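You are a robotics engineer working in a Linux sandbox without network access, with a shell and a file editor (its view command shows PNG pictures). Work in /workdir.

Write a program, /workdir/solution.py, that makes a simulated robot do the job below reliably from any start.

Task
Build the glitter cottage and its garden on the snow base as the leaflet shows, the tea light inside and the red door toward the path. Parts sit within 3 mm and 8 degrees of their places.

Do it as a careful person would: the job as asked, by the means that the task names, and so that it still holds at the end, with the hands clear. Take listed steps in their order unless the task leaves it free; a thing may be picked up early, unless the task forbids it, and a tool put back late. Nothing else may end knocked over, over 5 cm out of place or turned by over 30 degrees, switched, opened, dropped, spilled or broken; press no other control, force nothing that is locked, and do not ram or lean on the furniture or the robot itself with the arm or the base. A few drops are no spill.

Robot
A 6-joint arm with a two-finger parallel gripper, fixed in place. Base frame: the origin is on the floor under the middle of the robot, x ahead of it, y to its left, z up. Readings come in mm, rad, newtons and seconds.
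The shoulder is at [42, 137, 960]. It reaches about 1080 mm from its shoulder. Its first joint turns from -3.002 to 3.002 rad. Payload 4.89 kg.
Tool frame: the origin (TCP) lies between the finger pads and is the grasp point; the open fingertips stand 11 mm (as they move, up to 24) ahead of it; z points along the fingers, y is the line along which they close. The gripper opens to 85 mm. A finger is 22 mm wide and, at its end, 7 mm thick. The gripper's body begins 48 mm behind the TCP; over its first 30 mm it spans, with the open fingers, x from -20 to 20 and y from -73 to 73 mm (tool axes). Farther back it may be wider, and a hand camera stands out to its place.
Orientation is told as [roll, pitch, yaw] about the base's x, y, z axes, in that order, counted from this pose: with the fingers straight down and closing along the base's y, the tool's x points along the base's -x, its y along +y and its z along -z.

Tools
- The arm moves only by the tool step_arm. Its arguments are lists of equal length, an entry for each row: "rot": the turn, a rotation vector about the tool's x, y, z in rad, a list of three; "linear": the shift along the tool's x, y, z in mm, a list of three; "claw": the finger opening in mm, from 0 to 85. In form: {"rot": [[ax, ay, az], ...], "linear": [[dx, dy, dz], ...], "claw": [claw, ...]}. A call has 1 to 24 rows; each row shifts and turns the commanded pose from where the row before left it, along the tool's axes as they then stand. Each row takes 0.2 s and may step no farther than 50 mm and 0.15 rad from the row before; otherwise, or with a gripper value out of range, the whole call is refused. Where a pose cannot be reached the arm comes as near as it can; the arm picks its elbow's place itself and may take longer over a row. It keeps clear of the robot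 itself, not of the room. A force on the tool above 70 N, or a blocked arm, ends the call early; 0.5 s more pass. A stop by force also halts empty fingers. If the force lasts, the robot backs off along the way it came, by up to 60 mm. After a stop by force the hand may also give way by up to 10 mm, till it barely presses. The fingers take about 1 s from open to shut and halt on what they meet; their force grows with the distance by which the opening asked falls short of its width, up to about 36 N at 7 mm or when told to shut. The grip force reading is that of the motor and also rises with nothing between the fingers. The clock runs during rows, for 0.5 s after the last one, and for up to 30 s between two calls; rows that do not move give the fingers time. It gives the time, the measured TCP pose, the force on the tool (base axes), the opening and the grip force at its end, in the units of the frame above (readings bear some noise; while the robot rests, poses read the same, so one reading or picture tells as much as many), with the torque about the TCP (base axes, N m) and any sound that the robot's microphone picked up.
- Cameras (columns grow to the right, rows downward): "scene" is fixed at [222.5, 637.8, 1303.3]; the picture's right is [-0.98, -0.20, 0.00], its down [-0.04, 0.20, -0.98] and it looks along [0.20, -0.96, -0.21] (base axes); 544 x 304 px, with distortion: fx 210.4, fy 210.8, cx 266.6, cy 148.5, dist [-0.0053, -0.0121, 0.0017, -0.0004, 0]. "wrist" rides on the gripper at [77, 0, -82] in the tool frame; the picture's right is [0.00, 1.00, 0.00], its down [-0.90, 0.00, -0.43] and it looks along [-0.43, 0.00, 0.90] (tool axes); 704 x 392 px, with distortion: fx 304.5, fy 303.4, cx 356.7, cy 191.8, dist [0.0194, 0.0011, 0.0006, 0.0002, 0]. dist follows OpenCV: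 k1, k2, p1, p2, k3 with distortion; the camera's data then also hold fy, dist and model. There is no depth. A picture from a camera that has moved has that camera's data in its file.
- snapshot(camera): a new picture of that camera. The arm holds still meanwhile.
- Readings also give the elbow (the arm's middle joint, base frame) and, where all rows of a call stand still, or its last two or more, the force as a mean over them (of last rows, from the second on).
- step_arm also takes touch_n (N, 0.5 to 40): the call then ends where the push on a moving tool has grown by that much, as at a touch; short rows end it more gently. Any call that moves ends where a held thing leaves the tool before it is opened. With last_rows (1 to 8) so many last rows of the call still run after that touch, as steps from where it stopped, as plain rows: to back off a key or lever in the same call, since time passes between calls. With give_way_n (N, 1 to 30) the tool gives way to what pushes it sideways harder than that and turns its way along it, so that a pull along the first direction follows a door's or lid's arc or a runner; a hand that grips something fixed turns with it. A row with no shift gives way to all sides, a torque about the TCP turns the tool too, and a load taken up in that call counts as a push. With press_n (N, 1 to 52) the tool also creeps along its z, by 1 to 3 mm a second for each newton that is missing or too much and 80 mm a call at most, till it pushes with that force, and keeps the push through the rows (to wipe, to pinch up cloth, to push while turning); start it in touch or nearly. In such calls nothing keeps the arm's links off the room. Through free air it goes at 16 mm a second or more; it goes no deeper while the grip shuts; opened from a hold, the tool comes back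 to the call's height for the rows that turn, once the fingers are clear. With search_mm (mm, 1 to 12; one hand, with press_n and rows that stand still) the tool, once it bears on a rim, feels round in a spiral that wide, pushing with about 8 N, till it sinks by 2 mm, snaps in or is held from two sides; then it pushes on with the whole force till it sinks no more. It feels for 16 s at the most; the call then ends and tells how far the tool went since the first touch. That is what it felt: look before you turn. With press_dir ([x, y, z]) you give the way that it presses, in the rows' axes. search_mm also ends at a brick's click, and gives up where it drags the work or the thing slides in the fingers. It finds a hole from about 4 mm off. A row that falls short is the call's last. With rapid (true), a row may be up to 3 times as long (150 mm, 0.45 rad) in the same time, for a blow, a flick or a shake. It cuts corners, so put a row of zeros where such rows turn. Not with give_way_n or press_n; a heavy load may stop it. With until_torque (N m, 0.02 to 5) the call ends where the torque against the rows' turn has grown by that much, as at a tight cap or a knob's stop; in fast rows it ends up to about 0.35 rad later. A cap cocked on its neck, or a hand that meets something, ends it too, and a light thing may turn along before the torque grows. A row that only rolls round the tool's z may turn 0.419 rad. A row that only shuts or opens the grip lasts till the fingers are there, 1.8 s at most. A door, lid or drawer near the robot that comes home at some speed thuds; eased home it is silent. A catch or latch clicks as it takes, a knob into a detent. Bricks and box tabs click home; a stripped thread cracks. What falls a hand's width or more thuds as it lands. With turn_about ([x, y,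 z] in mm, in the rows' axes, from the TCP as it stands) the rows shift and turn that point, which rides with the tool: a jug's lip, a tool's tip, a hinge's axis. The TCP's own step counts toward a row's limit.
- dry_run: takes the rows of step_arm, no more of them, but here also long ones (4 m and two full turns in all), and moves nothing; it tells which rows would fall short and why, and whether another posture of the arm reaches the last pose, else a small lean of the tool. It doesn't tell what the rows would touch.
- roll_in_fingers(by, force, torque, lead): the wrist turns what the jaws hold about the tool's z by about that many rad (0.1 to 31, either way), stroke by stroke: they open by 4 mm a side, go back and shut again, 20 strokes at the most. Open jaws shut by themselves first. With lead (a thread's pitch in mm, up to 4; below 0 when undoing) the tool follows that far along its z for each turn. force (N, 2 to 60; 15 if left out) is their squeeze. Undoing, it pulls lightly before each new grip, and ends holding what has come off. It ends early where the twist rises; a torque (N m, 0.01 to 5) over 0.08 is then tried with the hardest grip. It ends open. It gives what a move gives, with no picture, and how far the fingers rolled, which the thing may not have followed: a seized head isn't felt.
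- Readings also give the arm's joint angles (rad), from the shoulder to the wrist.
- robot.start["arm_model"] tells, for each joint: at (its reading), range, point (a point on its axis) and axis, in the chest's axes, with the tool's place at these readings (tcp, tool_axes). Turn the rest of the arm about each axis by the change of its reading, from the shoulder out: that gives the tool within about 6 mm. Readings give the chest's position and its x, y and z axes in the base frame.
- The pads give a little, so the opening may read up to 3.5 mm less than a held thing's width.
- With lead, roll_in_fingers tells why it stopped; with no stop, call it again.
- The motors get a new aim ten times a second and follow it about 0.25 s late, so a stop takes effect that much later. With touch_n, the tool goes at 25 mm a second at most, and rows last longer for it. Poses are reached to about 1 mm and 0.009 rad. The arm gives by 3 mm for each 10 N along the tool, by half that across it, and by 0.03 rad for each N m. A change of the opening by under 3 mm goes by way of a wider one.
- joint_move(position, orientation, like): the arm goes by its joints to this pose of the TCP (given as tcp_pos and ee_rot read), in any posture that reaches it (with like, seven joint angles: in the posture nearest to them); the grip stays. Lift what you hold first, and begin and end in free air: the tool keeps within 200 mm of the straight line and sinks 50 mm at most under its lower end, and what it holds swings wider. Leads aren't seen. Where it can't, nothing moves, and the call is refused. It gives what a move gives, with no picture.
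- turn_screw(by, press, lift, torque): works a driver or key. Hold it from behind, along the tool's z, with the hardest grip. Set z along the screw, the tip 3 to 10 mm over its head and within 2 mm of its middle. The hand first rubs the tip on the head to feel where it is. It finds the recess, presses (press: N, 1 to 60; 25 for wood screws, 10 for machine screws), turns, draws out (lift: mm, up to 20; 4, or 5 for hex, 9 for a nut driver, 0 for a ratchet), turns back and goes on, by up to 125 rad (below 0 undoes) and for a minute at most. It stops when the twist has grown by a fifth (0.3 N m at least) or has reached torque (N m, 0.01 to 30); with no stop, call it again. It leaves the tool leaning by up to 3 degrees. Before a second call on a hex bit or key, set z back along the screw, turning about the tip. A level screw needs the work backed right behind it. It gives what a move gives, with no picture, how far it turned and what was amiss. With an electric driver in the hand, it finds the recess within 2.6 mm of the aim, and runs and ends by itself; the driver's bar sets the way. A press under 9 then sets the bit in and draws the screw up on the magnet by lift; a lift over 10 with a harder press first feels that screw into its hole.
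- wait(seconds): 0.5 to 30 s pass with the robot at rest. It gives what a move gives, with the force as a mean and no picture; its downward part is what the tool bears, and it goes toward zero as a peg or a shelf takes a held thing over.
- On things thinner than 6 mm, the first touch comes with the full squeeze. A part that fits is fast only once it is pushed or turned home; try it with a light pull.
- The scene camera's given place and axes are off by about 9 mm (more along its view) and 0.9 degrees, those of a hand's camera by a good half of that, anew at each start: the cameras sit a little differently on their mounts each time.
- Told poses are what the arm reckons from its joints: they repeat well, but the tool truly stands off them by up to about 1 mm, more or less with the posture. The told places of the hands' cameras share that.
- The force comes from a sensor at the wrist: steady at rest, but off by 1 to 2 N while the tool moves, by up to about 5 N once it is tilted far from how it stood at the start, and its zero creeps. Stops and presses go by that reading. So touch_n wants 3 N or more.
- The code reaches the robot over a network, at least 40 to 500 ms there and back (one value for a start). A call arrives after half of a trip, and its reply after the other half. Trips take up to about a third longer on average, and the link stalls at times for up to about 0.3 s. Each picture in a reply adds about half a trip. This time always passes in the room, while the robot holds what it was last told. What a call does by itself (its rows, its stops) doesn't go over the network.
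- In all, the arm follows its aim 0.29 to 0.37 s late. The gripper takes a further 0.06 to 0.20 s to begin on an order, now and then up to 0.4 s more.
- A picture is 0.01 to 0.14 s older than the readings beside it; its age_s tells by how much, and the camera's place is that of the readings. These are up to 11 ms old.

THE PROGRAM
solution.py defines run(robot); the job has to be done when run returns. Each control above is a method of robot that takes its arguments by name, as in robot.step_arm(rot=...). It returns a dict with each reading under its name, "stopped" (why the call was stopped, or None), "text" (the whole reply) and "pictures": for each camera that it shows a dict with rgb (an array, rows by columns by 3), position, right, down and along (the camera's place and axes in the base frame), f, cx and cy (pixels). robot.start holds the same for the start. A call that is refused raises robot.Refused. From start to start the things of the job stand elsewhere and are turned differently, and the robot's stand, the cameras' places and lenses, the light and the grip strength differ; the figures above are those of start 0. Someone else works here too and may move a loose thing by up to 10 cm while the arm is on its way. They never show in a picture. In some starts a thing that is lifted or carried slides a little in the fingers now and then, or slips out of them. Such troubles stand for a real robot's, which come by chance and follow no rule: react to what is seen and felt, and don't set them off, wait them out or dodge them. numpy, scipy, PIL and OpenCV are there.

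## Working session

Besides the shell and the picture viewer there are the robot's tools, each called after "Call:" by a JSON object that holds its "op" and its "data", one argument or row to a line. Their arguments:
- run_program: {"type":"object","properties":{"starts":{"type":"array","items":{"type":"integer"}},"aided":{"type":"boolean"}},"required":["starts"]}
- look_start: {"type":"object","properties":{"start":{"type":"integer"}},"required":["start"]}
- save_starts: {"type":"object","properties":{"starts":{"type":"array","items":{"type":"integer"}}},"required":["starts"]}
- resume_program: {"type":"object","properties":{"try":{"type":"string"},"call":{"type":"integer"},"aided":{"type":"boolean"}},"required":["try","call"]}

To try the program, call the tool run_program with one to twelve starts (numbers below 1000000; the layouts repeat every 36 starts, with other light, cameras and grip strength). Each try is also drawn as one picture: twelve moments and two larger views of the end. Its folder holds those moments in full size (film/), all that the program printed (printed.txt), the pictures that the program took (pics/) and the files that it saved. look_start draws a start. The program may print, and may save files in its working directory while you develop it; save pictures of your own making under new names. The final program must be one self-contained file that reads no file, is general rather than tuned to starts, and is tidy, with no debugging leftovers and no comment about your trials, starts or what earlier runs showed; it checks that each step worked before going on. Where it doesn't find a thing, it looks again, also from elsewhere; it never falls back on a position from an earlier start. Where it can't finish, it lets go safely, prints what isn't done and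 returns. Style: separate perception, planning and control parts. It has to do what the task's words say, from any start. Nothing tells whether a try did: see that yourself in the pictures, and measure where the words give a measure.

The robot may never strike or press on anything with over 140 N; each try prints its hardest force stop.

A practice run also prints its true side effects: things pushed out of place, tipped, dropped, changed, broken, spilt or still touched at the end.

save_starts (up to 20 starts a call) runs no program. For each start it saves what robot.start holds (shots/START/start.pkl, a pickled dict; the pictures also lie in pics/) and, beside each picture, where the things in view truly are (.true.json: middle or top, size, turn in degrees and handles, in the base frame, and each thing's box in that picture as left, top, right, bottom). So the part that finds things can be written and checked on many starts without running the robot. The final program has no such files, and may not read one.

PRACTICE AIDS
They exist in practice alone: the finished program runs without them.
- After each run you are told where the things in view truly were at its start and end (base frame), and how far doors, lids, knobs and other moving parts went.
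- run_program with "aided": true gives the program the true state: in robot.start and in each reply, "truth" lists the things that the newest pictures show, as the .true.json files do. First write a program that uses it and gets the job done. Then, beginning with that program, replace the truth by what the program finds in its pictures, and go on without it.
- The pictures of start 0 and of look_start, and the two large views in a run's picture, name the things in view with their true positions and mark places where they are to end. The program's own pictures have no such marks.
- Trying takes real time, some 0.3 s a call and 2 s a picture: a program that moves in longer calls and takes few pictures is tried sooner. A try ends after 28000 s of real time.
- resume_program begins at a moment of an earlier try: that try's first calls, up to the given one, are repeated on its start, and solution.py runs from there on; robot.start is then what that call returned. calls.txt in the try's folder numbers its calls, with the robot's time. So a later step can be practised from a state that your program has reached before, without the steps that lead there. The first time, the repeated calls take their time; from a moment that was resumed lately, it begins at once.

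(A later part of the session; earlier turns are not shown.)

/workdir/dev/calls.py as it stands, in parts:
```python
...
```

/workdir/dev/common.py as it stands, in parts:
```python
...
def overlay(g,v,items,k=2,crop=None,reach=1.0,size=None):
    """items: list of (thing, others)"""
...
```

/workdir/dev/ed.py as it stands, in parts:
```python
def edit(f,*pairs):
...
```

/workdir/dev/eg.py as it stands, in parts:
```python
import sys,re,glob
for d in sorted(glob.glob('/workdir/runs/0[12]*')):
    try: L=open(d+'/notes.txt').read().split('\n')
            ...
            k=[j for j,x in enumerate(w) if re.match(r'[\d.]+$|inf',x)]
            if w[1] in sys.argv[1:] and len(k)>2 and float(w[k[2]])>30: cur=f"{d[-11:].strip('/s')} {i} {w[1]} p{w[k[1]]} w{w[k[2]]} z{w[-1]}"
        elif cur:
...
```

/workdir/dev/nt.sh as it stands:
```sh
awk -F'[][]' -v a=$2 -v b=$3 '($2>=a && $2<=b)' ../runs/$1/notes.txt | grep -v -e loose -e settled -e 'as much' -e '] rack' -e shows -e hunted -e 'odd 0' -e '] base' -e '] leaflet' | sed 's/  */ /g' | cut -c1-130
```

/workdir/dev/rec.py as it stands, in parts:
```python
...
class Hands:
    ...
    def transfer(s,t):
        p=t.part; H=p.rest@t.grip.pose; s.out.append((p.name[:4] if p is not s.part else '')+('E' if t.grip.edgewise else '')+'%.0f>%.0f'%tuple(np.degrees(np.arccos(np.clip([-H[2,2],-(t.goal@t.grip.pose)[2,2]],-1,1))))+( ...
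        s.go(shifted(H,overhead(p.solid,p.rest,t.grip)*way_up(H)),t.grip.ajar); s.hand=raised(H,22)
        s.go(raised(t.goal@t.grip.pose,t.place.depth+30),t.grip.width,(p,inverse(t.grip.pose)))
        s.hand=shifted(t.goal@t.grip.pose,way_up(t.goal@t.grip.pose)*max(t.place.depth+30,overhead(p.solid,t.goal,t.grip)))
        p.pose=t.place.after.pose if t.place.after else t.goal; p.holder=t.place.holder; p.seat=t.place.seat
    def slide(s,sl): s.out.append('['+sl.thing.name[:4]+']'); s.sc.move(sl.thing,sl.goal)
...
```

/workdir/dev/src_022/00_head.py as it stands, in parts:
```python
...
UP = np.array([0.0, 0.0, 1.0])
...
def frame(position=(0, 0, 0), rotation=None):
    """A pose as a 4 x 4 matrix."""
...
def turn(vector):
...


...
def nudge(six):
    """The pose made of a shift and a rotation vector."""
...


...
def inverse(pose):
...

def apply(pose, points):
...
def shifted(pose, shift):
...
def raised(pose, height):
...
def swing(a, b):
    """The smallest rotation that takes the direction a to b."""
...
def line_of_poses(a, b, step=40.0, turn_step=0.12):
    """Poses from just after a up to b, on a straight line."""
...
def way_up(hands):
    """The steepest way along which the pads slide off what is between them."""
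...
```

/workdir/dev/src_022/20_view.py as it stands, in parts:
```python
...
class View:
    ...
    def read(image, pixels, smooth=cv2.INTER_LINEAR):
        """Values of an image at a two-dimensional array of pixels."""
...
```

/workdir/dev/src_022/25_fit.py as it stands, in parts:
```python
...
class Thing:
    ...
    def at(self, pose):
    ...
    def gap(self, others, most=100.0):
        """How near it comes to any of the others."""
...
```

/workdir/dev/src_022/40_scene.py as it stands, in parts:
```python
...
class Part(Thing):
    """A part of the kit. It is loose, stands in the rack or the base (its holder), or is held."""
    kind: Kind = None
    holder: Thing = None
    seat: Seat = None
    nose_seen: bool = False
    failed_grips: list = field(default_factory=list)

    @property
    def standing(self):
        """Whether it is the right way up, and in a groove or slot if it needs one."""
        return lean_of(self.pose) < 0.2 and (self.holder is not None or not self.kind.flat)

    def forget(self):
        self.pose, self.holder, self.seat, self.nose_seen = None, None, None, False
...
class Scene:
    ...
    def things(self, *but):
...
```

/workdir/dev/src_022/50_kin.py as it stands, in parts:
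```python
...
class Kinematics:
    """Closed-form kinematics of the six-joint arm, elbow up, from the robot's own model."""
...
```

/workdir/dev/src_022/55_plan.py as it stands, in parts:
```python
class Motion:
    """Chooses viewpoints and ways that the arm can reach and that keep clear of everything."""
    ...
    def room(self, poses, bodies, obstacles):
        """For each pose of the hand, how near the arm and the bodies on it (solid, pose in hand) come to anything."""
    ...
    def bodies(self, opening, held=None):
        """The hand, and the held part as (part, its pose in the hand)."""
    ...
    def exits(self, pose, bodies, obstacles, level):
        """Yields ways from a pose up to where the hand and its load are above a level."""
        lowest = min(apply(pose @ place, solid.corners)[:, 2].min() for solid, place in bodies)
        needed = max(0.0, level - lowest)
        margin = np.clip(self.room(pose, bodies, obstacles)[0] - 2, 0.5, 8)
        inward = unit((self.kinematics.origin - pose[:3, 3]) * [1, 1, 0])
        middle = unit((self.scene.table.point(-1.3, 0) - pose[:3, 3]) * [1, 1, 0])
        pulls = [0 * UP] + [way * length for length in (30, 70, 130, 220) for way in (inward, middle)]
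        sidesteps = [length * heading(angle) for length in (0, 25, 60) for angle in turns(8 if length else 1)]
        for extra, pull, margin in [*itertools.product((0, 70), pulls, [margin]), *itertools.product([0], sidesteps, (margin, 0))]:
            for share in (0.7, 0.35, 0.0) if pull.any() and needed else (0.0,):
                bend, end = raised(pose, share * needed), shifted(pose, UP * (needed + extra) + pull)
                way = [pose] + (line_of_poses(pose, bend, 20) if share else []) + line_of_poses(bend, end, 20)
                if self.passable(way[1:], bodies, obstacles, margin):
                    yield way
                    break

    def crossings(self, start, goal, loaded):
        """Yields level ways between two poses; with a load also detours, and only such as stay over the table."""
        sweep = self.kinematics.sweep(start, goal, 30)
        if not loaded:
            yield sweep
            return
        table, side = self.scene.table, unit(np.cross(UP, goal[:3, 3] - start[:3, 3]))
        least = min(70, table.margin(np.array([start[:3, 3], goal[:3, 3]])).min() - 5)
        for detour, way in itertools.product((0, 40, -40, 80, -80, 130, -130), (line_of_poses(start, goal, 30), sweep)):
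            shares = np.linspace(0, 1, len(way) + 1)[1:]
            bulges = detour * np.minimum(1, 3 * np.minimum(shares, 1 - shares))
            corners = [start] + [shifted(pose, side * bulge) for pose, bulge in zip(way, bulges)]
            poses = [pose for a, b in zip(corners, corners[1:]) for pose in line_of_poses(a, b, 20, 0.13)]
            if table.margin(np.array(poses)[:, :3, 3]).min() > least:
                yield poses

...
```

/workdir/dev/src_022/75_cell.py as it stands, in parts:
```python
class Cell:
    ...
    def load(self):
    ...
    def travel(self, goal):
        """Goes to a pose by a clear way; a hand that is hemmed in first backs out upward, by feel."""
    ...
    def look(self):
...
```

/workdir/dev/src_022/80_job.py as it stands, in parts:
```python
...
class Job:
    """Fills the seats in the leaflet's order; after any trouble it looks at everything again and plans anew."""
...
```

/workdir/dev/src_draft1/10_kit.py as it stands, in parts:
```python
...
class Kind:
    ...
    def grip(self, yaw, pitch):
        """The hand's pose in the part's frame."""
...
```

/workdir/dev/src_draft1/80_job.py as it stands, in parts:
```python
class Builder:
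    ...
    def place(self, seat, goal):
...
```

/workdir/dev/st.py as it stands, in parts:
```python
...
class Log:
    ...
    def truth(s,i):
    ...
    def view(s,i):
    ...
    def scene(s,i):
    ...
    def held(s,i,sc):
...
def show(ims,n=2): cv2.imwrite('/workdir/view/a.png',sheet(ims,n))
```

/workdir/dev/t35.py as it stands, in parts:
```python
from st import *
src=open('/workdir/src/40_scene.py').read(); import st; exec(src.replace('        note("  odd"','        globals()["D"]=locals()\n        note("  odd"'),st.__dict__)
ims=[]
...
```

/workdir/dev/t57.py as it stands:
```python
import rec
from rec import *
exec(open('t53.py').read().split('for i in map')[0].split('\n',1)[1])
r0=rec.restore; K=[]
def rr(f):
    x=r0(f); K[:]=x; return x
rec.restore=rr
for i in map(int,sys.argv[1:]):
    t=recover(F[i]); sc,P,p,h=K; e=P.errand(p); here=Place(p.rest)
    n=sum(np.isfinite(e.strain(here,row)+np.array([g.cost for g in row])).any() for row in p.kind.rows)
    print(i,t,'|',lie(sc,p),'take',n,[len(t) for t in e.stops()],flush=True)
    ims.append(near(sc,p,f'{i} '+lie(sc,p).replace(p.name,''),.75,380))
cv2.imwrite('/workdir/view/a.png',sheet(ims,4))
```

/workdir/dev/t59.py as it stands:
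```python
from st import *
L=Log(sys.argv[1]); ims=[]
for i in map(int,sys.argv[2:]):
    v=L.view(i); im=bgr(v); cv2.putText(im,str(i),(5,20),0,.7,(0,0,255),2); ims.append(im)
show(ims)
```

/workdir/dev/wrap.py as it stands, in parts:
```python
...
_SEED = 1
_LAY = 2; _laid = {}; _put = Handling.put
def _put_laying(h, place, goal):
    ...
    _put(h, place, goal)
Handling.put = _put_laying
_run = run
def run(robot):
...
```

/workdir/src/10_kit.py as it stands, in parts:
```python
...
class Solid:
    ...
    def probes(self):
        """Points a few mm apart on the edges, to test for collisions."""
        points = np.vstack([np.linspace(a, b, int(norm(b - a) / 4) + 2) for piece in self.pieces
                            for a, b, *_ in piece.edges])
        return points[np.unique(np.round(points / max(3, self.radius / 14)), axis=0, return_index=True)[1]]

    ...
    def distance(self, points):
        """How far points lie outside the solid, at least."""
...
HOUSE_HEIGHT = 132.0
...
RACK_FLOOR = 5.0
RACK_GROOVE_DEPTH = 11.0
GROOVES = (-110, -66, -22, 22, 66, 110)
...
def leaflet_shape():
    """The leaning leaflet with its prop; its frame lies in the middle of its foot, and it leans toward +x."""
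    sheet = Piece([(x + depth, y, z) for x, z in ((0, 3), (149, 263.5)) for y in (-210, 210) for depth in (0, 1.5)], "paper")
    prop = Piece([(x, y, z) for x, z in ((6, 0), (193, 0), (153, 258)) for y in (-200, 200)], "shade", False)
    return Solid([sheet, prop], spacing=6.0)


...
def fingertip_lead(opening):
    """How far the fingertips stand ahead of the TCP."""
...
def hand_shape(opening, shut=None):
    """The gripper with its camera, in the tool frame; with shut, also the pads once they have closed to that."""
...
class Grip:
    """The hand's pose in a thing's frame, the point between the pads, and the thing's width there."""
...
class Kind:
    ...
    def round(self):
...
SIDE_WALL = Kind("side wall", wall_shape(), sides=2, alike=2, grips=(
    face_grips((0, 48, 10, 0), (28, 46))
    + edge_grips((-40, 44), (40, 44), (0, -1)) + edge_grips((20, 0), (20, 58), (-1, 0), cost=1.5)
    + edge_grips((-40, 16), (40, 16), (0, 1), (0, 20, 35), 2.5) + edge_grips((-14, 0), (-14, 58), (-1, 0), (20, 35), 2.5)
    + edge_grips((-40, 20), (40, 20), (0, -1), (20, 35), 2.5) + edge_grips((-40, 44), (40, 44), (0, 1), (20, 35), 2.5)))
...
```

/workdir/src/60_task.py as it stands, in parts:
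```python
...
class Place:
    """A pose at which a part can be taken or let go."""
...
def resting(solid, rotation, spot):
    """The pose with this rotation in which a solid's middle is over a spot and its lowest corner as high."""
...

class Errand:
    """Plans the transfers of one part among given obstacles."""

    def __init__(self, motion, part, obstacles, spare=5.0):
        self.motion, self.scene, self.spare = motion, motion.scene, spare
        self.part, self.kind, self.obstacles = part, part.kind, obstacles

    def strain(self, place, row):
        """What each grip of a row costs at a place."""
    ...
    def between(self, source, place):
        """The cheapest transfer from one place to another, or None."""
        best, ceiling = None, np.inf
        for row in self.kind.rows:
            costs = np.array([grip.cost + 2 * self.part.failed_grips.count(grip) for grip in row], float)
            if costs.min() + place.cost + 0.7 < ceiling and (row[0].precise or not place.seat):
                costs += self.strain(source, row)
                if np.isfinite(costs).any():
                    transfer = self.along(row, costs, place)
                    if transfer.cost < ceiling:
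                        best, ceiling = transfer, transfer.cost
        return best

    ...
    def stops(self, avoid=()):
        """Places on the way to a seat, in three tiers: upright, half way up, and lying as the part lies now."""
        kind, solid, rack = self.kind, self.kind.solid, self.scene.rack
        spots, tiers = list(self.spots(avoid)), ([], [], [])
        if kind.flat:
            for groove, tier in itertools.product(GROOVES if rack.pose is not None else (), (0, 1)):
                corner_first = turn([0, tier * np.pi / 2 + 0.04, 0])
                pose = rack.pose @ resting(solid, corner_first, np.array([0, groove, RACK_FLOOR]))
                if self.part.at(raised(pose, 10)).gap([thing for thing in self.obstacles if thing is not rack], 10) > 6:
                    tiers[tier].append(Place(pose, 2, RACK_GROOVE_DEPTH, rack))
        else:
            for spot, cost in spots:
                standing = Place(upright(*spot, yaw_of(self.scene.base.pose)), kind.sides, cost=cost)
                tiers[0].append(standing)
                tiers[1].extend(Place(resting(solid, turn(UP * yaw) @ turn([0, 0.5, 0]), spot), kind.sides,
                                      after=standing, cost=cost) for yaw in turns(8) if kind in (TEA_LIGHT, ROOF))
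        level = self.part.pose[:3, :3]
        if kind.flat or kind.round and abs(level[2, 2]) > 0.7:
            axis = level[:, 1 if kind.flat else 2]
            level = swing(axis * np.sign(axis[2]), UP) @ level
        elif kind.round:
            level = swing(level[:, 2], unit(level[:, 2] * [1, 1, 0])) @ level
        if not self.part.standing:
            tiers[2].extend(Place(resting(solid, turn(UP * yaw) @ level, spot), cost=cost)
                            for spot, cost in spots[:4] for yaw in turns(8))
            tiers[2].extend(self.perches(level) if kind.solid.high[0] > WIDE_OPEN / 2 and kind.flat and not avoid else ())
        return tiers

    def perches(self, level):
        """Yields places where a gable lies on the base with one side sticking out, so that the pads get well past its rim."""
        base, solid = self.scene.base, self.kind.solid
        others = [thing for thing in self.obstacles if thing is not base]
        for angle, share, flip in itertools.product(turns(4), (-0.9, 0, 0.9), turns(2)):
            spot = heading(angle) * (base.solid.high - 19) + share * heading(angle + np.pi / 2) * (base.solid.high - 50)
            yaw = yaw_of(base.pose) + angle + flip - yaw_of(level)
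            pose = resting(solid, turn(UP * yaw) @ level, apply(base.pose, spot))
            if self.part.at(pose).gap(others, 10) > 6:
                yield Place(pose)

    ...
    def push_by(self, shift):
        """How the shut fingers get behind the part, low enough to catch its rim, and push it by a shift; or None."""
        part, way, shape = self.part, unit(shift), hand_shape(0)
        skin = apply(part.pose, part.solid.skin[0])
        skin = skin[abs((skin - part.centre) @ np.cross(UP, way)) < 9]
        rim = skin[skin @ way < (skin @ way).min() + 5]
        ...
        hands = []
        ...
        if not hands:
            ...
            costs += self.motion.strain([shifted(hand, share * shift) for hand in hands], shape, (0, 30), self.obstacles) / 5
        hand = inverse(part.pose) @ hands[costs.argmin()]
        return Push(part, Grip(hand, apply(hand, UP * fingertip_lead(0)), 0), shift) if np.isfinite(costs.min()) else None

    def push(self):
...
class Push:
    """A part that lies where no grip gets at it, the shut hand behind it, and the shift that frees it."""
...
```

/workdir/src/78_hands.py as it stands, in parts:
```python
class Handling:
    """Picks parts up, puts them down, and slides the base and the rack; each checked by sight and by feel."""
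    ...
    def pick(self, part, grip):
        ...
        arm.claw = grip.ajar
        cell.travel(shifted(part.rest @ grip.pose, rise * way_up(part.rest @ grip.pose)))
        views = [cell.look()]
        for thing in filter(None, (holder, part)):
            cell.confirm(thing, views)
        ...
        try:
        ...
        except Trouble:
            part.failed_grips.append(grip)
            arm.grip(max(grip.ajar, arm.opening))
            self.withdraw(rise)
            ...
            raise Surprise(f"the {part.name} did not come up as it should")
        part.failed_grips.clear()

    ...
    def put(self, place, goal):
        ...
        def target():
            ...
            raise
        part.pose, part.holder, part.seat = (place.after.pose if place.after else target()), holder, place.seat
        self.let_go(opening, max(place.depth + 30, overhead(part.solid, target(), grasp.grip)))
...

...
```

```bash
cd /workdir/dev; sed -i "s#runs/0\[12\]\*#runs/'+sys.argv[1]+'*#; s/sys.argv\[1:\]/sys.argv[2:]/" eg.py; python brief.py 023 | cut -c1-2500; python eg.py 023 window door
```

```text
##### 023_start3
 |0 TL cal 0.98 |53 WG DROP@66 fallen@84(l90 r1.72) <push window gable [-32. 0. 0.]> TROUBLE@85(no clear way for arm) <push window gable [-32. 0. 0.]> TROUBLE@93(no clear way for arm) <push window gable [-32. 0. 0.]> TROUBLE@101(no clear way for arm) <push window gable [-32. 0. 0.]> TROUBLE@109(no clear way for arm) <push window gable [-32. 0. 0.]> TROUBLE@117(no clear way for arm) <push window gable [-32. 0. 0.]> TROUBLE@125(no clear way for arm) <push window gable [-32. 0. 0.]> TROUBLE@133(no clear way for arm) <push window gable [-32. 0. 0.]> TROUBLE@141(no clear way for arm) <push window gable [-32. 0. 0.]> TROUBLE@149(no clear way for arm) <push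 window gable [-32. 0. 0.]> TROUBLE@157(no clear way for arm) <push window gable [-32. 0. 0.]> TROUBLE@165(no clear way for arm) <push window gable [-32. 0. 0.]> TROUBLE@173(no clear way for arm) <push window gable [-32. 0. 0.]> TROUBLE@181(no clear way for arm) TRACE@181
##### 023_start5
 |0 TL cal 0.98 |50 WG DROP@63 fallen@82(l91 r1.84) <push window gable [-32. 0. 0.]> fallen@109(l90 r1.70) <stage gable> odd@111:54 <stage gable> p90 !!@152 left TROUBLE@152(window gable slipped out of fingers) TROUBLE@153(arm fell short) fallen@169(l98 r1.25) fallen@175(l81 r0.00) fallen@184(l53 r-1.59) fallen@192(l29 r-1.51) <push window gable [32. 55.43 0. ]> refit?@194:0.48 fallen@217(l90 r1.43) fallen@224(l45 r0.00) fallen@233(l16 r-2.19) fallen@241(l18 r-3.14) fallen@249(l94 r0.00) fallen@257(l45 r-5.96) fallen@264(l18 r-2.72) <stage snowman> p10 <stage tree> p10 <stage gable> p90 <stage gable> p90 odd@336:67 JAM@346 JAM@354 JAM@362 JAM@374 JAM@382 JAM@393 JAM@404 JAM@420 JAM@437 TROUBLE@439(window gable does not go into its place) <stage gable> p90 odd@441:82 JAM@456 JAM@465 <stage gable> p70 odd@494:49 SLID@523 TROUBLE@526(window gable did not come up as it should) fallen@541(l13 r-3.49) fallen@550(l102 r0.19) fallen@558(l43 r-1.98) fallen@567(l11 r-0.66) fallen@576(l93 r0.03) fallen@583(l28 r-1.09) odd@586:51 DROP@597 fallen@616(l90 r1.85) fallen@624(l29 r-4.58) fallen@632(l144 r-0.29) fallen@642(l45 r-2.15) fallen@650(l61 r-1.72) fallen@658(l89 r0.08) fallen@667(l94 r0.00) TROUBLE@667(arm finds no way to bring window gable to its place) fallen@682(l18 r-3.57) fallen@691(l76 r0.00) fallen@701(l49 r-3.06) fallen@709(l96 r0.00) fallen@718(l91 r-0.14) fallen@727(l100 r-1.18) TROUBLE@727(arm finds no way to bring window gable to its place) fallen@743(l27 r-3.38) fallen@752(l47 r-2.11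) fallen@761(l144 r-1.34) fallen@769(l94 r0.00) fallen@777(l91 r-0.13) fallen@787(l104 r0.00) TROUBLE@787(arm finds no way to bring window gable to its place) fallen@803(l75 r0.00) fallen@813(l161 r-1.03) fallen@821(l145 r-1.06) fallen@830(l94 r0.00) fallen@839(l91 r-0.53) fallen@849(l136 r-1.14) TROUBLE@849(arm finds no way to bring window gable to its place) fallen@865(l11 r-3.42) fallen@876(l40 r-2.31) fallen@885(l161 r-0.41) fallen@893(l93 r0.00) fallen@902(l89 r-0.19) fallen@911(l142 r-0.98) TROUBLE@911(arm finds no way to bring window gable to its place)
023_start5 139 window p90.00 w71.30 z766.08] fl4.85/-5.00 G71.30/9.90 T@152 out of the fingers
023_start5 300 window p90.00 w71.30 z] fl4.87/-4.74 G71.30/8.10 OK
023_start5 322 window p90.00 w71.30 z801.52] G71.30/9.80 T@439 go into its place
023_start5 439 window p89.76 w71.30 z802.04] OK
```

```bash
cd /workdir/dev && sh nt.sh 023_start5 136 160; python calls.py 023_start5 146 160; timeout 100 python - <<'EOF'
import pickle,numpy as np
np.set_printoptions(precision=2,suppress=True,linewidth=200)
st,log=pickle.load(open('../runs/023_start5/log.pkl','rb'))
for i in range(149,157):
    n,k,r=log[i]
    if n!='snapshot': print(i+1,np.array(r['joint angles']), np.abs(k['rot']).sum(0), np.array(k['linear']).sum(0))
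print(log[152][2]['text'][:900])
EOF
```

```text
[136] down -0.46 [-0.02 0.16 0.53]
[139] refit rack (-0.06 0.30 -0.09 | 0 -2 0) 0.88 484.64
[139] refit door gable (0.79 -0.63 0.11 | 5 -1 4) 0.87 90.28
[139] seated (0.79 -0.63 0.11 | 5 -1 4)
[139] plan window gable 10.18 90.00 71.30 [ 701.79 -205.94 766.08]
[141] refit window gable (0.12 0.31 -0.31 | 4 5 5) 0.66 207.83
[144] floor 4.85 -5.00 True [0.6 0.2 1.4]
[146] refit window gable (-0.09 0.29 0.01 | 6 1 3) 0.69 362.53
[147] gripped 71.30 9.90 [-0.17 0.28 -0.07] (-0.30 0.28 0.13 | 5 5 3)
[148] held [ 0.06 0.17 -0.51 -5.67 -27.22 7.96] 0.83
[150] kept 0.86 slid 0.85 0.07
[150] held [ 0.04 0.16 -0.47 -5.33 -27.27 7.27] 0.85
[152] !! stopped in row 11: the held thing left the tool; the commanded pose is now the measured one None
[152] TROUBLE the window gable slipped out of the fingers 
[153] TROUBLE the arm fell short 
146 pic
147 3 t 358.9 [949.8 187.3 766.3] [   0.3   -0.2 -102.5] F [-0.2  0.3 -0.1] op 71.3 9.9  []
148 pic
149 6 t 361.0 [949.7 187.1 788.6] [   0.4   -0.2 -102.5] F [-0.6 -0.5 -0.5] op 71.3 10.3  []
150 pic
151 24 t 368.3 [778.   -7.9 891.2] [   0.1    0.9 -146.3] F [0.2 2.4 0.1] op 71.3 9.8  []
152 18 t 370.9 [ 748.5 -126.8  903.5] [   9.7    3.8 -168.7] F [-1.2  1.5  0.6] op 67.9 0.1 stopped in row 11: the held thing left the tool; t ['heard: thud']
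153 24 t 376.5 [ 639.2   19.8 1070.3] [  3.8  -4.  -40.7] F [-0.7  0.3 -0.9] op 67.9 0.0  []
154 16 t 380.5 [ 664.8   29.4 1117. ] [ 0.   3.4 13.6] F [-0.4  0.5  0. ] op 67.9 0.0  []
155 pic
156 13 t 384.4 [ 778.  -123.2 1124.7] [-0.2 14.5 -8.2] F [-0.2  0.6  0.5] op 84.7 0.1  []
157 pic
158 12 t 387.8 [ 685.8 -255.1 1096.8] [  0.3   2.7 -31.3] F [0.2 0.1 0. ] op 84.7 0.0  []
159 pic
160 10 t 390.7 [ 807.4 -273.7 1073.9] [ -0.1   3.4 -34.2] F [-0.   0.3 -0.1] op 84.7 0.1  []
151 [-0.2   0.63  0.    1.4   2.04  1.56  2.35] [0.   0.02 0.76] [-237.22  -39.4  -105.59]
152 [-0.33  0.54  0.    1.55  2.24  1.68  2.61] [0.   0.01 0.49] [-90.06 131.94  79.7 ]
153 [-0.21  0.13  0.    1.64  1.87  1.55  0.5 ] [0.05 0.1  2.23] [  83.98 -100.91 -182.06]
154 [-0.16  0.27  0.    1.32  1.53  1.59 -0.4 ] [0.05 0.14 0.94] [-22.37  15.86 -45.81]
156 [-0.34  0.83  0.    0.39  0.97  1.62 -0.19] [0.06 0.19 0.38] [ -98.66 -158.77  -23.98]
clock: 376.5
tcp_pos: [639.2, 19.8, 1070.3]
ee_rot: [0.066, -0.069, -0.711]
contact_force: [-0.7, 0.3, -0.9]
torque: [-0.04, -0.13, 0.01]
opening: 67.9
finger_force: 0.0
joint angles: [-0.209, 0.133, 0.0, 1.642, 1.868, 1.546, 0.499]
elbow: [116.9, -4.8, 1381.2]
joints allow a turn about the tool's z of: [2.443, -3.491]
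chest position: [-0.0, 0.0, 960.0]
chest axes: [[1.0, 0.0, 0.0], [0.0, 1.0, 0.0], [0.0, 0.0, 1.0]]
```

View /workdir/runs/023_start5/film.png

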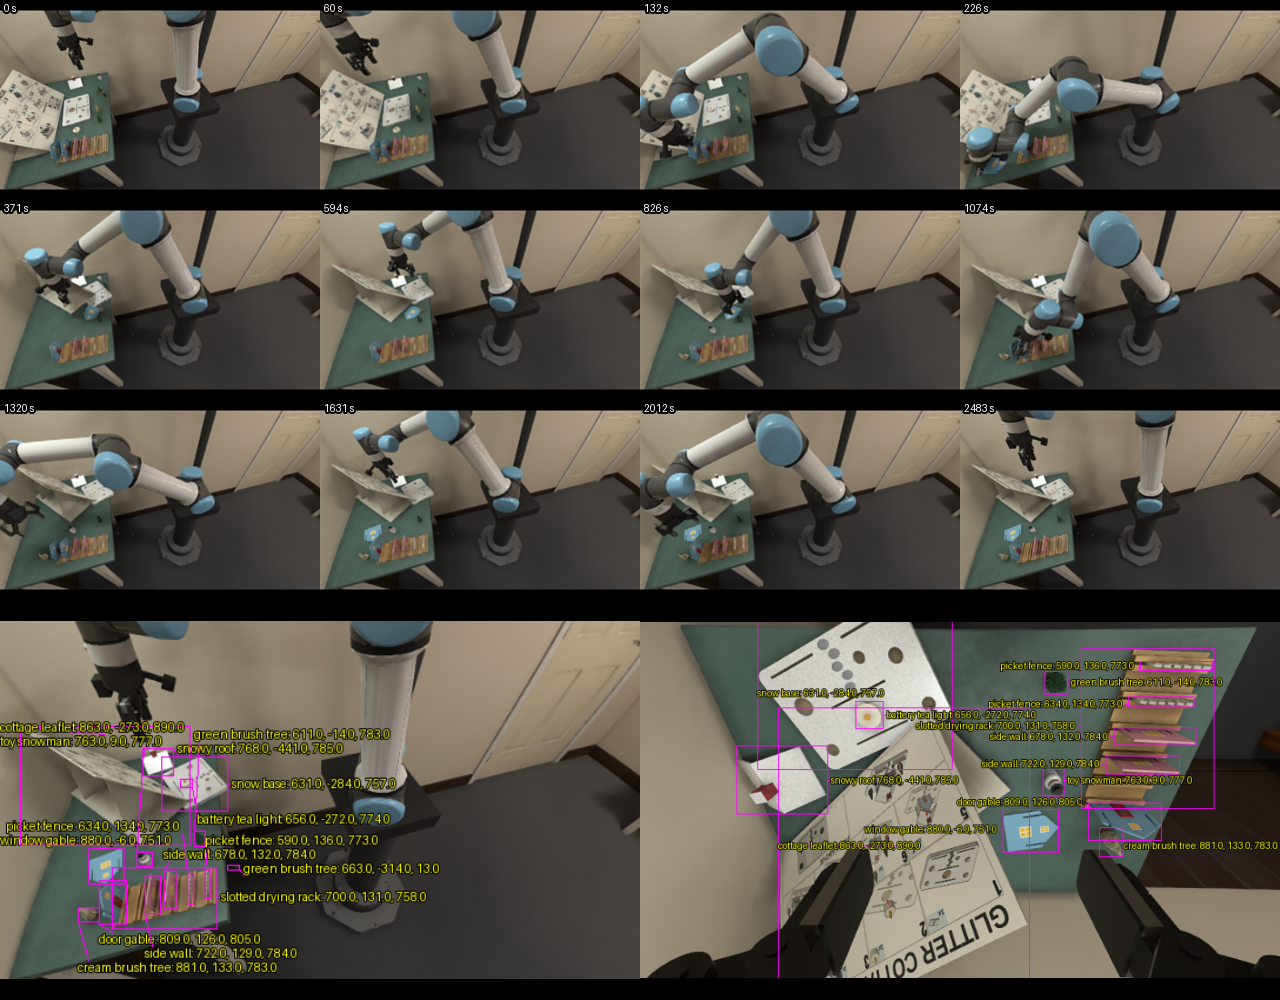

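```bash
cd /workdir/dev && grep -n "\] leaflet" ../runs/023_start5/notes.txt | head -4; cat > t61.py <<'EOF'
from st import *
L=Log('023_start5')
for i in (30,74,99,141,150):
    i=max(k for k in L.S if k<=i); print(i,[(t['name'][:12],t['centre'],t.get('turn_deg',t.get('turn'))) for t in L.truth(i) if 'leaf' in t['name'] or 'base' in t['name']], L.scene(i).leaflet.centre if L.scene(i).leaflet.pose is not None else None)
sc=L.scene(150); p,g,pose=L.held(150,sc); M=Motion(Kinematics(L.R.start),sc)
H=L.S[150]['hand']; P=[]
for i in (151,152):
    k=L.R.log[i-1][1]
    for r,l in zip(k['rot'],k['linear']): H=H@nudge(np.r_[l,r]); P.append(H)
for H in P[::2]:
    print(H[:3,3].round(),M.room(H,M.bodies(71),[sc.leaflet]).round(),M.room(H,[(p.solid,pose)],[sc.leaflet]).round(), np.min(sc.leaflet.solid.distance(apply(inverse(sc.leaflet.pose)@H,hand_shape(71).probes))).round())
ims=[overlay(globals(),L.view(i),[(L.scene(i).leaflet,[])],k=1) for i in (141,150)]; show(ims)
EOF
timeout 100 python t61.py
```

```text
3:[8] leaflet [ 861.05 -105.84  751.32] (np.float64(0.6829563782734689), np.float64(52066.77538901375))
6:[30] leaflet [ 862.51 -110.6   752.47] (np.float64(0.680512277218392), np.float64(102589.21799981846))
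54:[74] leaflet [ 862.6  -110.44  751.94] (np.float64(0.6726316311636479), np.float64(121130.23762639315))
82:[101] leaflet [ 860.62 -111.18  752.67] (np.float64(0.6835421734753498), np.float64(100970.36880316098))
30 [('snow base', [758.0, -150.0, 757.0], None), ('cottage leaf', [959.0, -110.0, 883.0], None)] [ 957.46 -106.45  883.14]
74 [('snow base', [758.0, -150.0, 757.0], None), ('cottage leaf', [959.0, -110.0, 883.0], None)] [ 959.07 -110.7   884.19]
99 [('snow base', [758.0, -150.0, 757.0], None)] [ 959.28 -110.49  883.57]
141 [('snow base', [758.0, -150.0, 757.0], None), ('cottage leaf', [957.0, -110.0, 883.0], None)] [ 957.58 -110.64  884.08]
150 [('snow base', [758.0, -150.0, 757.0], None), ('cottage leaf', [957.0, -110.0, 883.0], None)] [ 957.58 -110.64  884.08]
[950. 187. 807.] [19.] [2.] 20.0
[950. 187. 843.] [17.] [2.] 20.0
[937. 187. 877.] [18.] [2.] 20.0
[925. 187. 892.] [25.] [2.] 35.0
[904. 166. 892.] [25.] [6.] 33.0
[884. 144. 892.] [11.] [20.] 13.0
[863. 123. 892.] [17.] [22.] 20.0
[842. 102. 892.] [25.] [25.] 39.0
[824.  79. 892.] [25.] [25.] 56.0
[811.  54. 892.] [25.] [25.] 69.0
[798.  29. 892.] [25.] [25.] 80.0
[785.   3. 892.] [25.] [25.] 88.0
[772. -22. 892.] [25.] [25.] 97.0
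[765. -50. 892.] [25.] [25.] 102.0
[759. -79. 892.] [25.] [25.] 105.0
[ 754. -108.  892.] [25.] [25.] 109.0
[ 749. -137.  892.] [25.] [25.] 114.0
[ 743. -166.  892.] [25.] [25.] 119.0
[ 743. -166.  876.] [25.] [25.] 111.0
[ 743. -166.  843.] [25.] [25.] 95.0
[ 743. -166.  811.] [25.] [25.] 79.0
```

View /workdir/view/a.png

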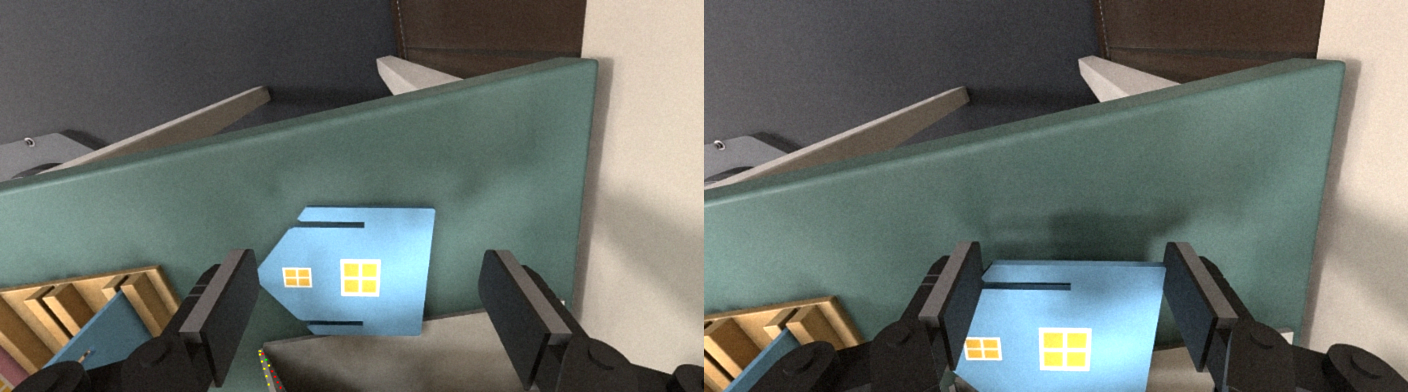

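```bash
cd /workdir/dev && sh nt.sh 023_start5 300 540 | grep -v -e JAM -e kept -e "refit rack" -e seed | cut -c1-100 | awk '!/held/ || (c++%3==0)' | head -75; timeout 100 python t59.py 023_start5 $(python - <<'EOF'
import pickle
S=pickle.load(open('../runs/023_start5/states.pkl','rb')); print(*[min(k for k in S if k>=i) for i in (329,336,342,490,519,523)])
EOF
)
```

```text
[300] refit cream tree (0.01 -0.03 0.38 | 0 0 0) 0.70 62.28
[300] seated (0.01 -0.03 0.38 | 0 0 0)
[300] plan window gable 6.92 90.00 71.30 [ 523.1 -234.34 765.3 ]
[303] refit window gable (-0.17 -0.09 0.06 | 1 -2 -2) 0.87 213.10
[309] floor 4.87 -4.74 True [0.6 0.1 1.3]
[311] refit window gable (-0.27 -0.45 0.02 | -2 1 -4) 0.87 365.24
[312] gripped 71.30 8.10 [0.25 1.13 1.38] (0.16 -0.65 -0.70 | 6 6 -0)
[313] held [-0.67 0.06 0.45 -9.66 -4.97 4.02] 0.85
[322] refit window gable (2.27 0.11 -0.31 | 0 -35 -2) 0.90 208.64
[322] seated (2.27 0.11 -0.31 | 0 -35 -2)
[322] plan window gable 2.44 90.00 71.30 [768.51 177.73 801.52]
[326] refit window gable (-0.42 0.05 0.08 | 0 1 3) 0.94 219.16
[329] refit window gable (0.12 0.15 -0.16 | 2 -1 5) 0.96 478.37
[330] gripped 71.30 9.80 [-1.39 3.78 1.16] (-0.12 0.24 0.18 | -0 5 -8)
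[331] held [-0.14 -0.01 0.22 5.23 4.51 6.43] 0.95
[336] odd 66.75
[338] rail 0.55
[341] held [-0.1 -0.02 0.19 4.21 5.84 3.19] 0.93
[345] entry [0. 0.] 11.66 [0.2 0.75 1.45] 0
[346] down 11.29 [-0.1 0.75 0.35]
[351] held [-0.12 -0.02 0.2 4.29 7.66 3.65] 0.94
[353] entry [0. 0.6] 11.25 [-0.06 0.74 1.41] 0
[354] down 11.15 [-0.66 0.64 2.11]
[361] entry [ 0. -0.6] 11.30 [0.53 0.34 1.45] 0
[362] down 11.25 [0.33 0.34 1.55]
[364] held [-0.28 0.08 0.11 10.67 4.19 5.74] 0.97
[373] entry [0. 1.2] 11.00 [0.01 0.09 1.96] 0
[374] down 10.97 [0.41 0.59 1.56]
[379] held [-0.33 0.09 0.16 10.37 3.35 4.96] 0.96
[381] entry [ 0. -1.2] 10.84 [0.09 0.62 0.47] 0
[382] down 10.84 [-0.01 0.82 1.07]
[392] entry [0. 1.8] 10.74 [-0.29 -0.67 1.12] 0
[393] down 10.74 [-0.59 -0.17 1.62]
[395] held [-0.43 0.08 0.21 9.95 2.49 3.65] 0.86
[404] entry [ 0. -1.8] 10.69 [-0.53 -0.59 3.61] 0
[412] held [-0.33 0.13 0.1 12.52 -2.09 5.99] 0.87
[419] entry [0. 2.4] 11.29 [0.93 0.35 0.83] 0
[420] down 11.29 [ 0.83 -0.15 1.33]
[436] entry [ 0. -2.4] 10.79 [-0.35 0.49 0.74] 0
[437] down 10.69 [0.25 0.29 0.64]
[439] TROUBLE the window gable does not go into its place 
[439] plan window gable 0.33 89.76 71.30 [768.36 178.07 802.04]
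[441] held [-0.34 0.08 0.08 11.52 -1.34 4.43] 0.98
[441] odd 81.69
[443] rail 0.18
[455] entry [0. 0.] 11.65 [0.19 0.17 1.69] 0
[456] down 11.65 [0.59 0.47 1.39]
[458] held [-0.44 0.02 0.17 7.79 0.51 1.8 ] 0.96
[464] entry [0. 0.6] 11.60 [-0.1 0.8 1.77] 0
[465] down 11.60 [-0.6 0.4 1.37]
[473] held [-0.43 0.06 0.17 9.35 -2.16 2.16] 0.96
[478] entry [ 0. -0.6] 11.16 [ 0.14 0.03 -1.39] 0
[479] down 0.66 [-0.52 -0.12 1.32]
[482] refit window gable (-1.04 2.50 -1.58 | 33 18 -30) 0.87 175.59
[482] seated (-1.04 2.50 -1.58 | 33 18 -30)
[482] plan window gable 3.32 70.00 3 [766.33 130.08 756.24]
[485] refit window gable (-0.27 -2.78 -1.25 | -35 -0 26) 0.89 84.97
[488] refit window gable (-0.11 0.04 0.32 | 1 3 1) 0.92 189.85
[489] gripped 2.90 34.60 [ 1.08 -0.61 0.34] (-0.18 -0.03 -0.24 | -3 2 -1)
[492] rim [1. 0. 0.] 0.00
[494] rim [-0.5 0. -0.02] 0.00
[494] held [ 0.14 0.3 0.23 2.06 -0.12 1.24] 0.80
[494] odd 48.65
[497] rail -1.52
[500] rim [-0.5 -1. 0. ] 0.34
[502] rim [ 0. -0.5 -0.04] 0.01
[507] entry [0. 0.] 8.80 [ 0.21 -0.21 0.34] 0
[508] down -1.36 [0.18 0.7 2.51]
[511] refit window gable (-9.15 -0.44 -0.03 | 32 -0 -8) 0.69 127.50
[511] seated (-9.15 -0.44 -0.03 | 32 -0 -8)
[511] plan window gable 0.87 0.00 3 seat
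[514] refit window gable (7.44 -0.80 -0.04 | -14 1 8) 0.68 125.74
[519] refit window gable (-0.01 -0.01 0.11 | 0 3 0) 0.65 273.25
[520] gripped 2.90 34.50 [0.55 0.05 0.37] (0.10 -0.12 -0.11 | -4 2 4)
[521] held [ 0.19 0.16 0.16 -0.37 -3.07 5.62] 0.75
```

View /workdir/view/a.png

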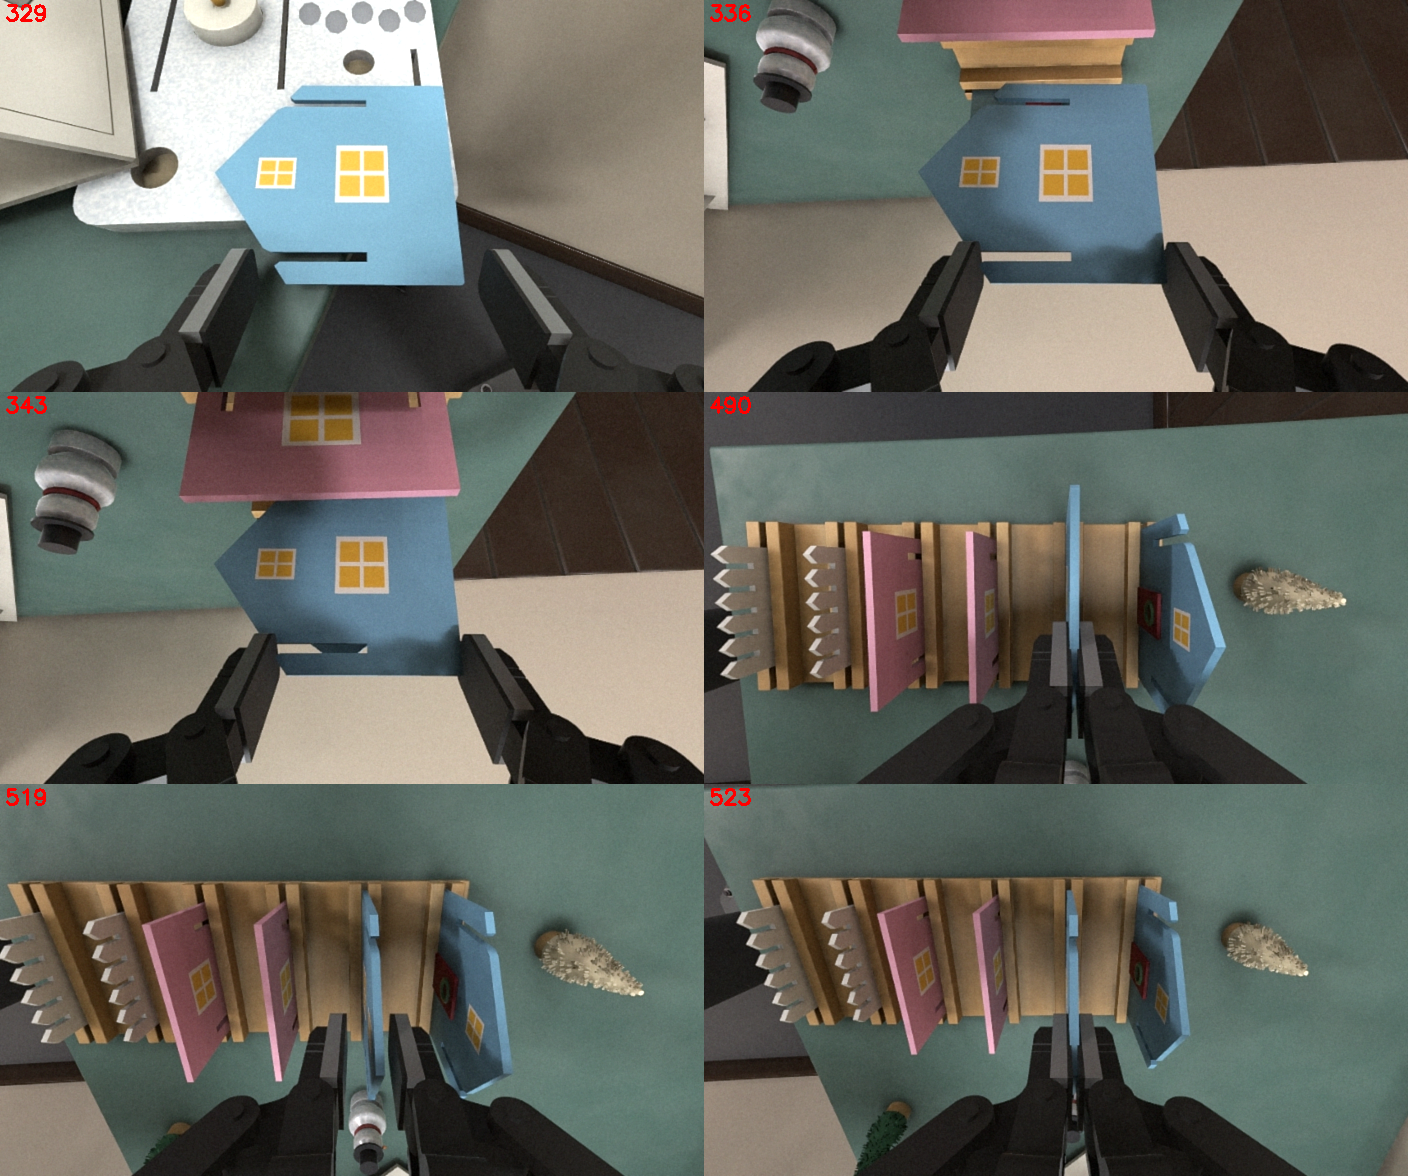

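```bash
cd /workdir/dev && cat > e.py <<'EOF'
from ed import *
edit('10_kit.py', "for y in (-200, 200)], \"shade\"", "for y in (-209, 209)], \"shade\"",
 "np.round(points / max(3, self.radius / 14))", "np.round(points / np.clip(self.radius / 14, 3, 10))")
edit('55_plan.py', '''                way = [pose] + (line_of_poses(pose, bend, 20) if share else []) + line_of_poses(bend, end, 20)
''', '''                step = min(20, 2 * margin + 8)
                way = [pose] + (line_of_poses(pose, bend, step) if share else []) + line_of_poses(bend, end, step)
''', '''    def crossings(self''', '''    def has_exit(self, pose, opening):
        return any(self.exits(pose, self.bodies(opening), self.scene.things(), self.scene.table.height + HOUSE_HEIGHT + 20))

    def crossings(self''')
edit('60_task.py', '''class Errand:''', '''def tipped(solid, pose):
    """The pose to which a tilted solid rocks back about its lowest corner."""
    corners, axis = apply(pose, solid.corners), pose[:3, abs(pose[2, :3]).argmax()]
    pivot = corners[corners[:, 2] < corners[:, 2].min() + 0.3].mean(0)
    return frame(pivot, swing(axis * np.sign(axis[2]), UP)) @ frame(-pivot) @ pose


class Errand:''',
'''        kind, solid, rack = self.kind, self.kind.solid, self.scene.rack
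''', '''        kind, solid = self.kind, self.kind.solid
''',
'''            for groove, tier in itertools.product(GROOVES if rack.pose is not None else (), (0, 1)):
                corner_first = turn([0, tier * np.pi / 2 + 0.04, 0])
                pose = rack.pose @ resting(solid, corner_first, np.array([0, groove, RACK_FLOOR]))
                if self.part.at(raised(pose, 10)).gap([thing for thing in self.obstacles if thing is not rack], 10) > 6:
                    tiers[tier].append(Place(pose, 2, RACK_GROOVE_DEPTH, rack))
''', '''            tiers[0].extend(self.grooves([0.05]))
            tiers[1].extend(self.grooves([0.18 - np.pi / 2, np.pi / 2 - 0.18]))
''', '''    def perches(self, level):''', '''    def grooves(self, rolls):
        """Yields places in the rack's free grooves, with the plate rolled in its plane; a corner that leads finds the groove."""
        rack, solid = self.scene.rack, self.kind.solid
        others = [thing for thing in self.obstacles if thing is not rack]
        for groove, roll in itertools.product(GROOVES if rack.pose is not None else (), rolls):
            pose = resting(solid, turn([0, roll, 0]), np.array([0, groove, RACK_FLOOR]))
            foot = [x for x, _, z in apply(tipped(solid, pose), solid.corners) if z < RACK_FLOOR + 1]
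            pose = rack.pose @ shifted(pose, [-(min(foot) + max(foot)) / 2, 0, 0])
            if self.part.at(raised(pose, 10)).gap(others, 10) > 6:
                yield Place(pose, 2, RACK_GROOVE_DEPTH, rack, after=Place(tipped(solid, pose)))

    def perches(self, level):''',
'''        hand = inverse(part.pose) @ hands[costs.argmin()]
        return Push(part, Grip(hand, apply(hand, UP * fingertip_lead(0)), 0), shift) if np.isfinite(costs.min()) else None
''', '''        if np.isinf(costs.min()) or not self.motion.has_exit(raised(hands[costs.argmin()], 50), 0):
            return None
        hand = inverse(part.pose) @ hands[costs.argmin()]
        return Push(part, Grip(hand, apply(hand, UP * fingertip_lead(0)), 0), shift)
''')
edit('78_hands.py', "(place.after.pose if place.after else target())", "(tipped(part.solid, target()) if place.after else target())",
'''        cell.travel(shifted(part.rest @ grip.pose, rise * way_up(part.rest @ grip.pose)))
        views = [cell.look()]
''', '''        part.tried_grips.append(grip)
        cell.travel(shifted(part.rest @ grip.pose, rise * way_up(part.rest @ grip.pose)))
        views = [cell.look()]
''', '''            part.failed_grips.append(grip)
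''', '', "part.failed_grips.clear()", "part.tried_grips.clear()")
edit('60_task.py', 'failed_grips', 'tried_grips'); edit('40_scene.py', "failed_grips: list = field(default_factory=list)", "tried_grips: list = field(default_factory=list)     # since it was last lifted")
s=open('wrap.py').read()
i=s.index('_LAY = 2'); j=s.index('Handling.put = _put_laying')+len('Handling.put = _put_laying\n')
s=s[:i]+'''_GABLES = 2; _laid = {}; _put = Handling.put
def _put_dropping(h, place, goal):
    global _DROP
    part = h.cell.held
    if _GABLES:
        Job.PATIENCE = 45
        if place.seat and part.kind is SIDE_WALL: raise KeyboardInterrupt("done")
        _DROP = float(bool(place.seat) and "gable" in part.name and _laid.get(part, 0) < _GABLES)
        if _DROP: _laid[part] = _laid.get(part, 0) + 1; _dropped.discard(part)
    try: _put(h, place, goal)
    finally: _DROP *= not _GABLES
Handling.put = _put_dropping
'''+s[j:]
open('wrap.py','w').write(s)
EOF
python e.py; cd ..; sh dev/build.sh; cd dev; export OMP_NUM_THREADS=1; sed -i 's/p.pose=t.place.after.pose if t.place.after else t.goal/p.pose=tipped(p.solid,t.goal) if t.place.after else t.goal/' rec.py
(timeout 550 python rec.py "$(cat gids.txt)[0:40:2]" > r0.log 2>&1 &  timeout 550 python rec.py "$(cat gids.txt)[1:40:2]" > r1.log 2>&1; wait); cat r0.log r1.log | cut -c1-150 | grep -e E -e FAIL
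```

```text
3117 solution.py
2 0 window gable a27 z14 r918 20s PUSH64 side0>2R E4>0T E20>70R 60>30S
15 1 window gable a0 z14 r935 24s PUSH80 side40>43R E10>0T E45>46R 40>53R 0>0S
28 2 window gable a40 z0 r939 13s PUSH64 PUSH32 FAIL
41 3 window gable a0 z14 r668 3s E0>0T E45>46R 70>20S
69 5 window gable a9 z-0 r704 4s E9>0T E45>46R 70>20S
96 7 window gable a11 z0 r788 10s PUSH112 side0>3R E0>0T E20>70R 60>30S
136 10 window gable a0 z15 r774 8s PUSH48 E0>0Tb3 E0>0T E55>36R 50>40S
162 12 window gable a25 z14 r985 9s PUSH32 E19>0T E45>46R 60>30S
177 13 window gable a12 z-0 r811 21s door0>3R E12>0T E35>55R 60>30S
190 14 window gable a11 z-3 r989 3s FAIL
203 15 window gable a0 z14 r925 6s PUSH16 PUSH16 FAIL
217 16 window gable a11 z2 r949 2s FAIL
231 17 window gable a32 z-3 r941 6s PUSH16 FAIL
244 18 window gable a27 z0 r718 4s E27>0T E45>46R 60>30S
258 19 window gable a21 z14 r1022 9s PUSH32 PUSH16 FAIL
3 0 door gable a0 z14 r749 12s side0>2R E0>0T E20>70R 70>20S
16 1 door gable a0 z14 r794 15s fenc0>3R E20>70R 60>30S
56 4 door gable a0 z15 r950 10s PUSH32 FAIL
97 7 door gable a16 z0 r710 1s E29>46R 50>40S
111 8 door gable a14 z14 r843 6s E14>0Tb9 E35>56R 50>42R [rack] 10>10S
137 10 door gable a0 z15 r731 3s E0>0T E45>46R 50>38R 0>0S
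163 12 door gable a56 z0 r777 8s fenc0>2R NOROUTEL01 54>52R 0>0S
178 13 door gable a0 z14 r778 4s E0>0T E35>55R 60>30S
204 15 door gable a23 z6 r891 18s sideE35>35Rb6 E23>0Tb6 E0>0T E35>56R 50>40S
218 16 door gable a10 z6 r959 2s FAIL
```

```bash
cd /workdir/dev && export OMP_NUM_THREADS=1; cat rec_more.py; timeout 400 python t57.py 28 190 203 217 231 258 56 218 | cut -c1-150
```

```text
def _push(s,d):
    p=d.part; sc=s.sc; H=p.pose@d.grip.pose; s.out.append('PUSH%.0f'%norm(d.shift)); s.go(raised(H,50),0); s.hand=raised(shifted(H,d.shift),50)
    q=drop(p,raised(shifted(p.pose,d.shift),.5),(0,0,0),sc.things(p),sc.table,s.rng); p.forget(); p.pose=q; sc.find_support(p)
Hands.push=_push
28 window gable a40 z0 r939 13s PUSH64 PUSH32 FAIL | window gable a25 z0 r900 take 0 [1, 2, 50]
190 window gable a11 z-3 r989 3s FAIL | window gable a11 z-3 r989 take 0 [1, 2, 42]
203 window gable a0 z14 r925 6s PUSH16 PUSH16 FAIL | window gable a0 z14 r909 take 0 [1, 2, 44]
217 window gable a11 z2 r949 2s FAIL | window gable a11 z2 r949 take 0 [1, 2, 41]
231 window gable a32 z-3 r941 7s PUSH16 FAIL | window gable a29 z-3 r939 take 0 [1, 2, 48]
258 window gable a21 z14 r1022 10s PUSH32 PUSH16 FAIL | window gable a0 z15 r1000 take 0 [1, 2, 39]
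56 door gable a0 z15 r950 7s PUSH32 FAIL | door gable a0 z16 r919 take 0 [2, 4, 48]
218 door gable a10 z6 r959 2s FAIL | door gable a10 z6 r959 take 0 [2, 4, 32]
```

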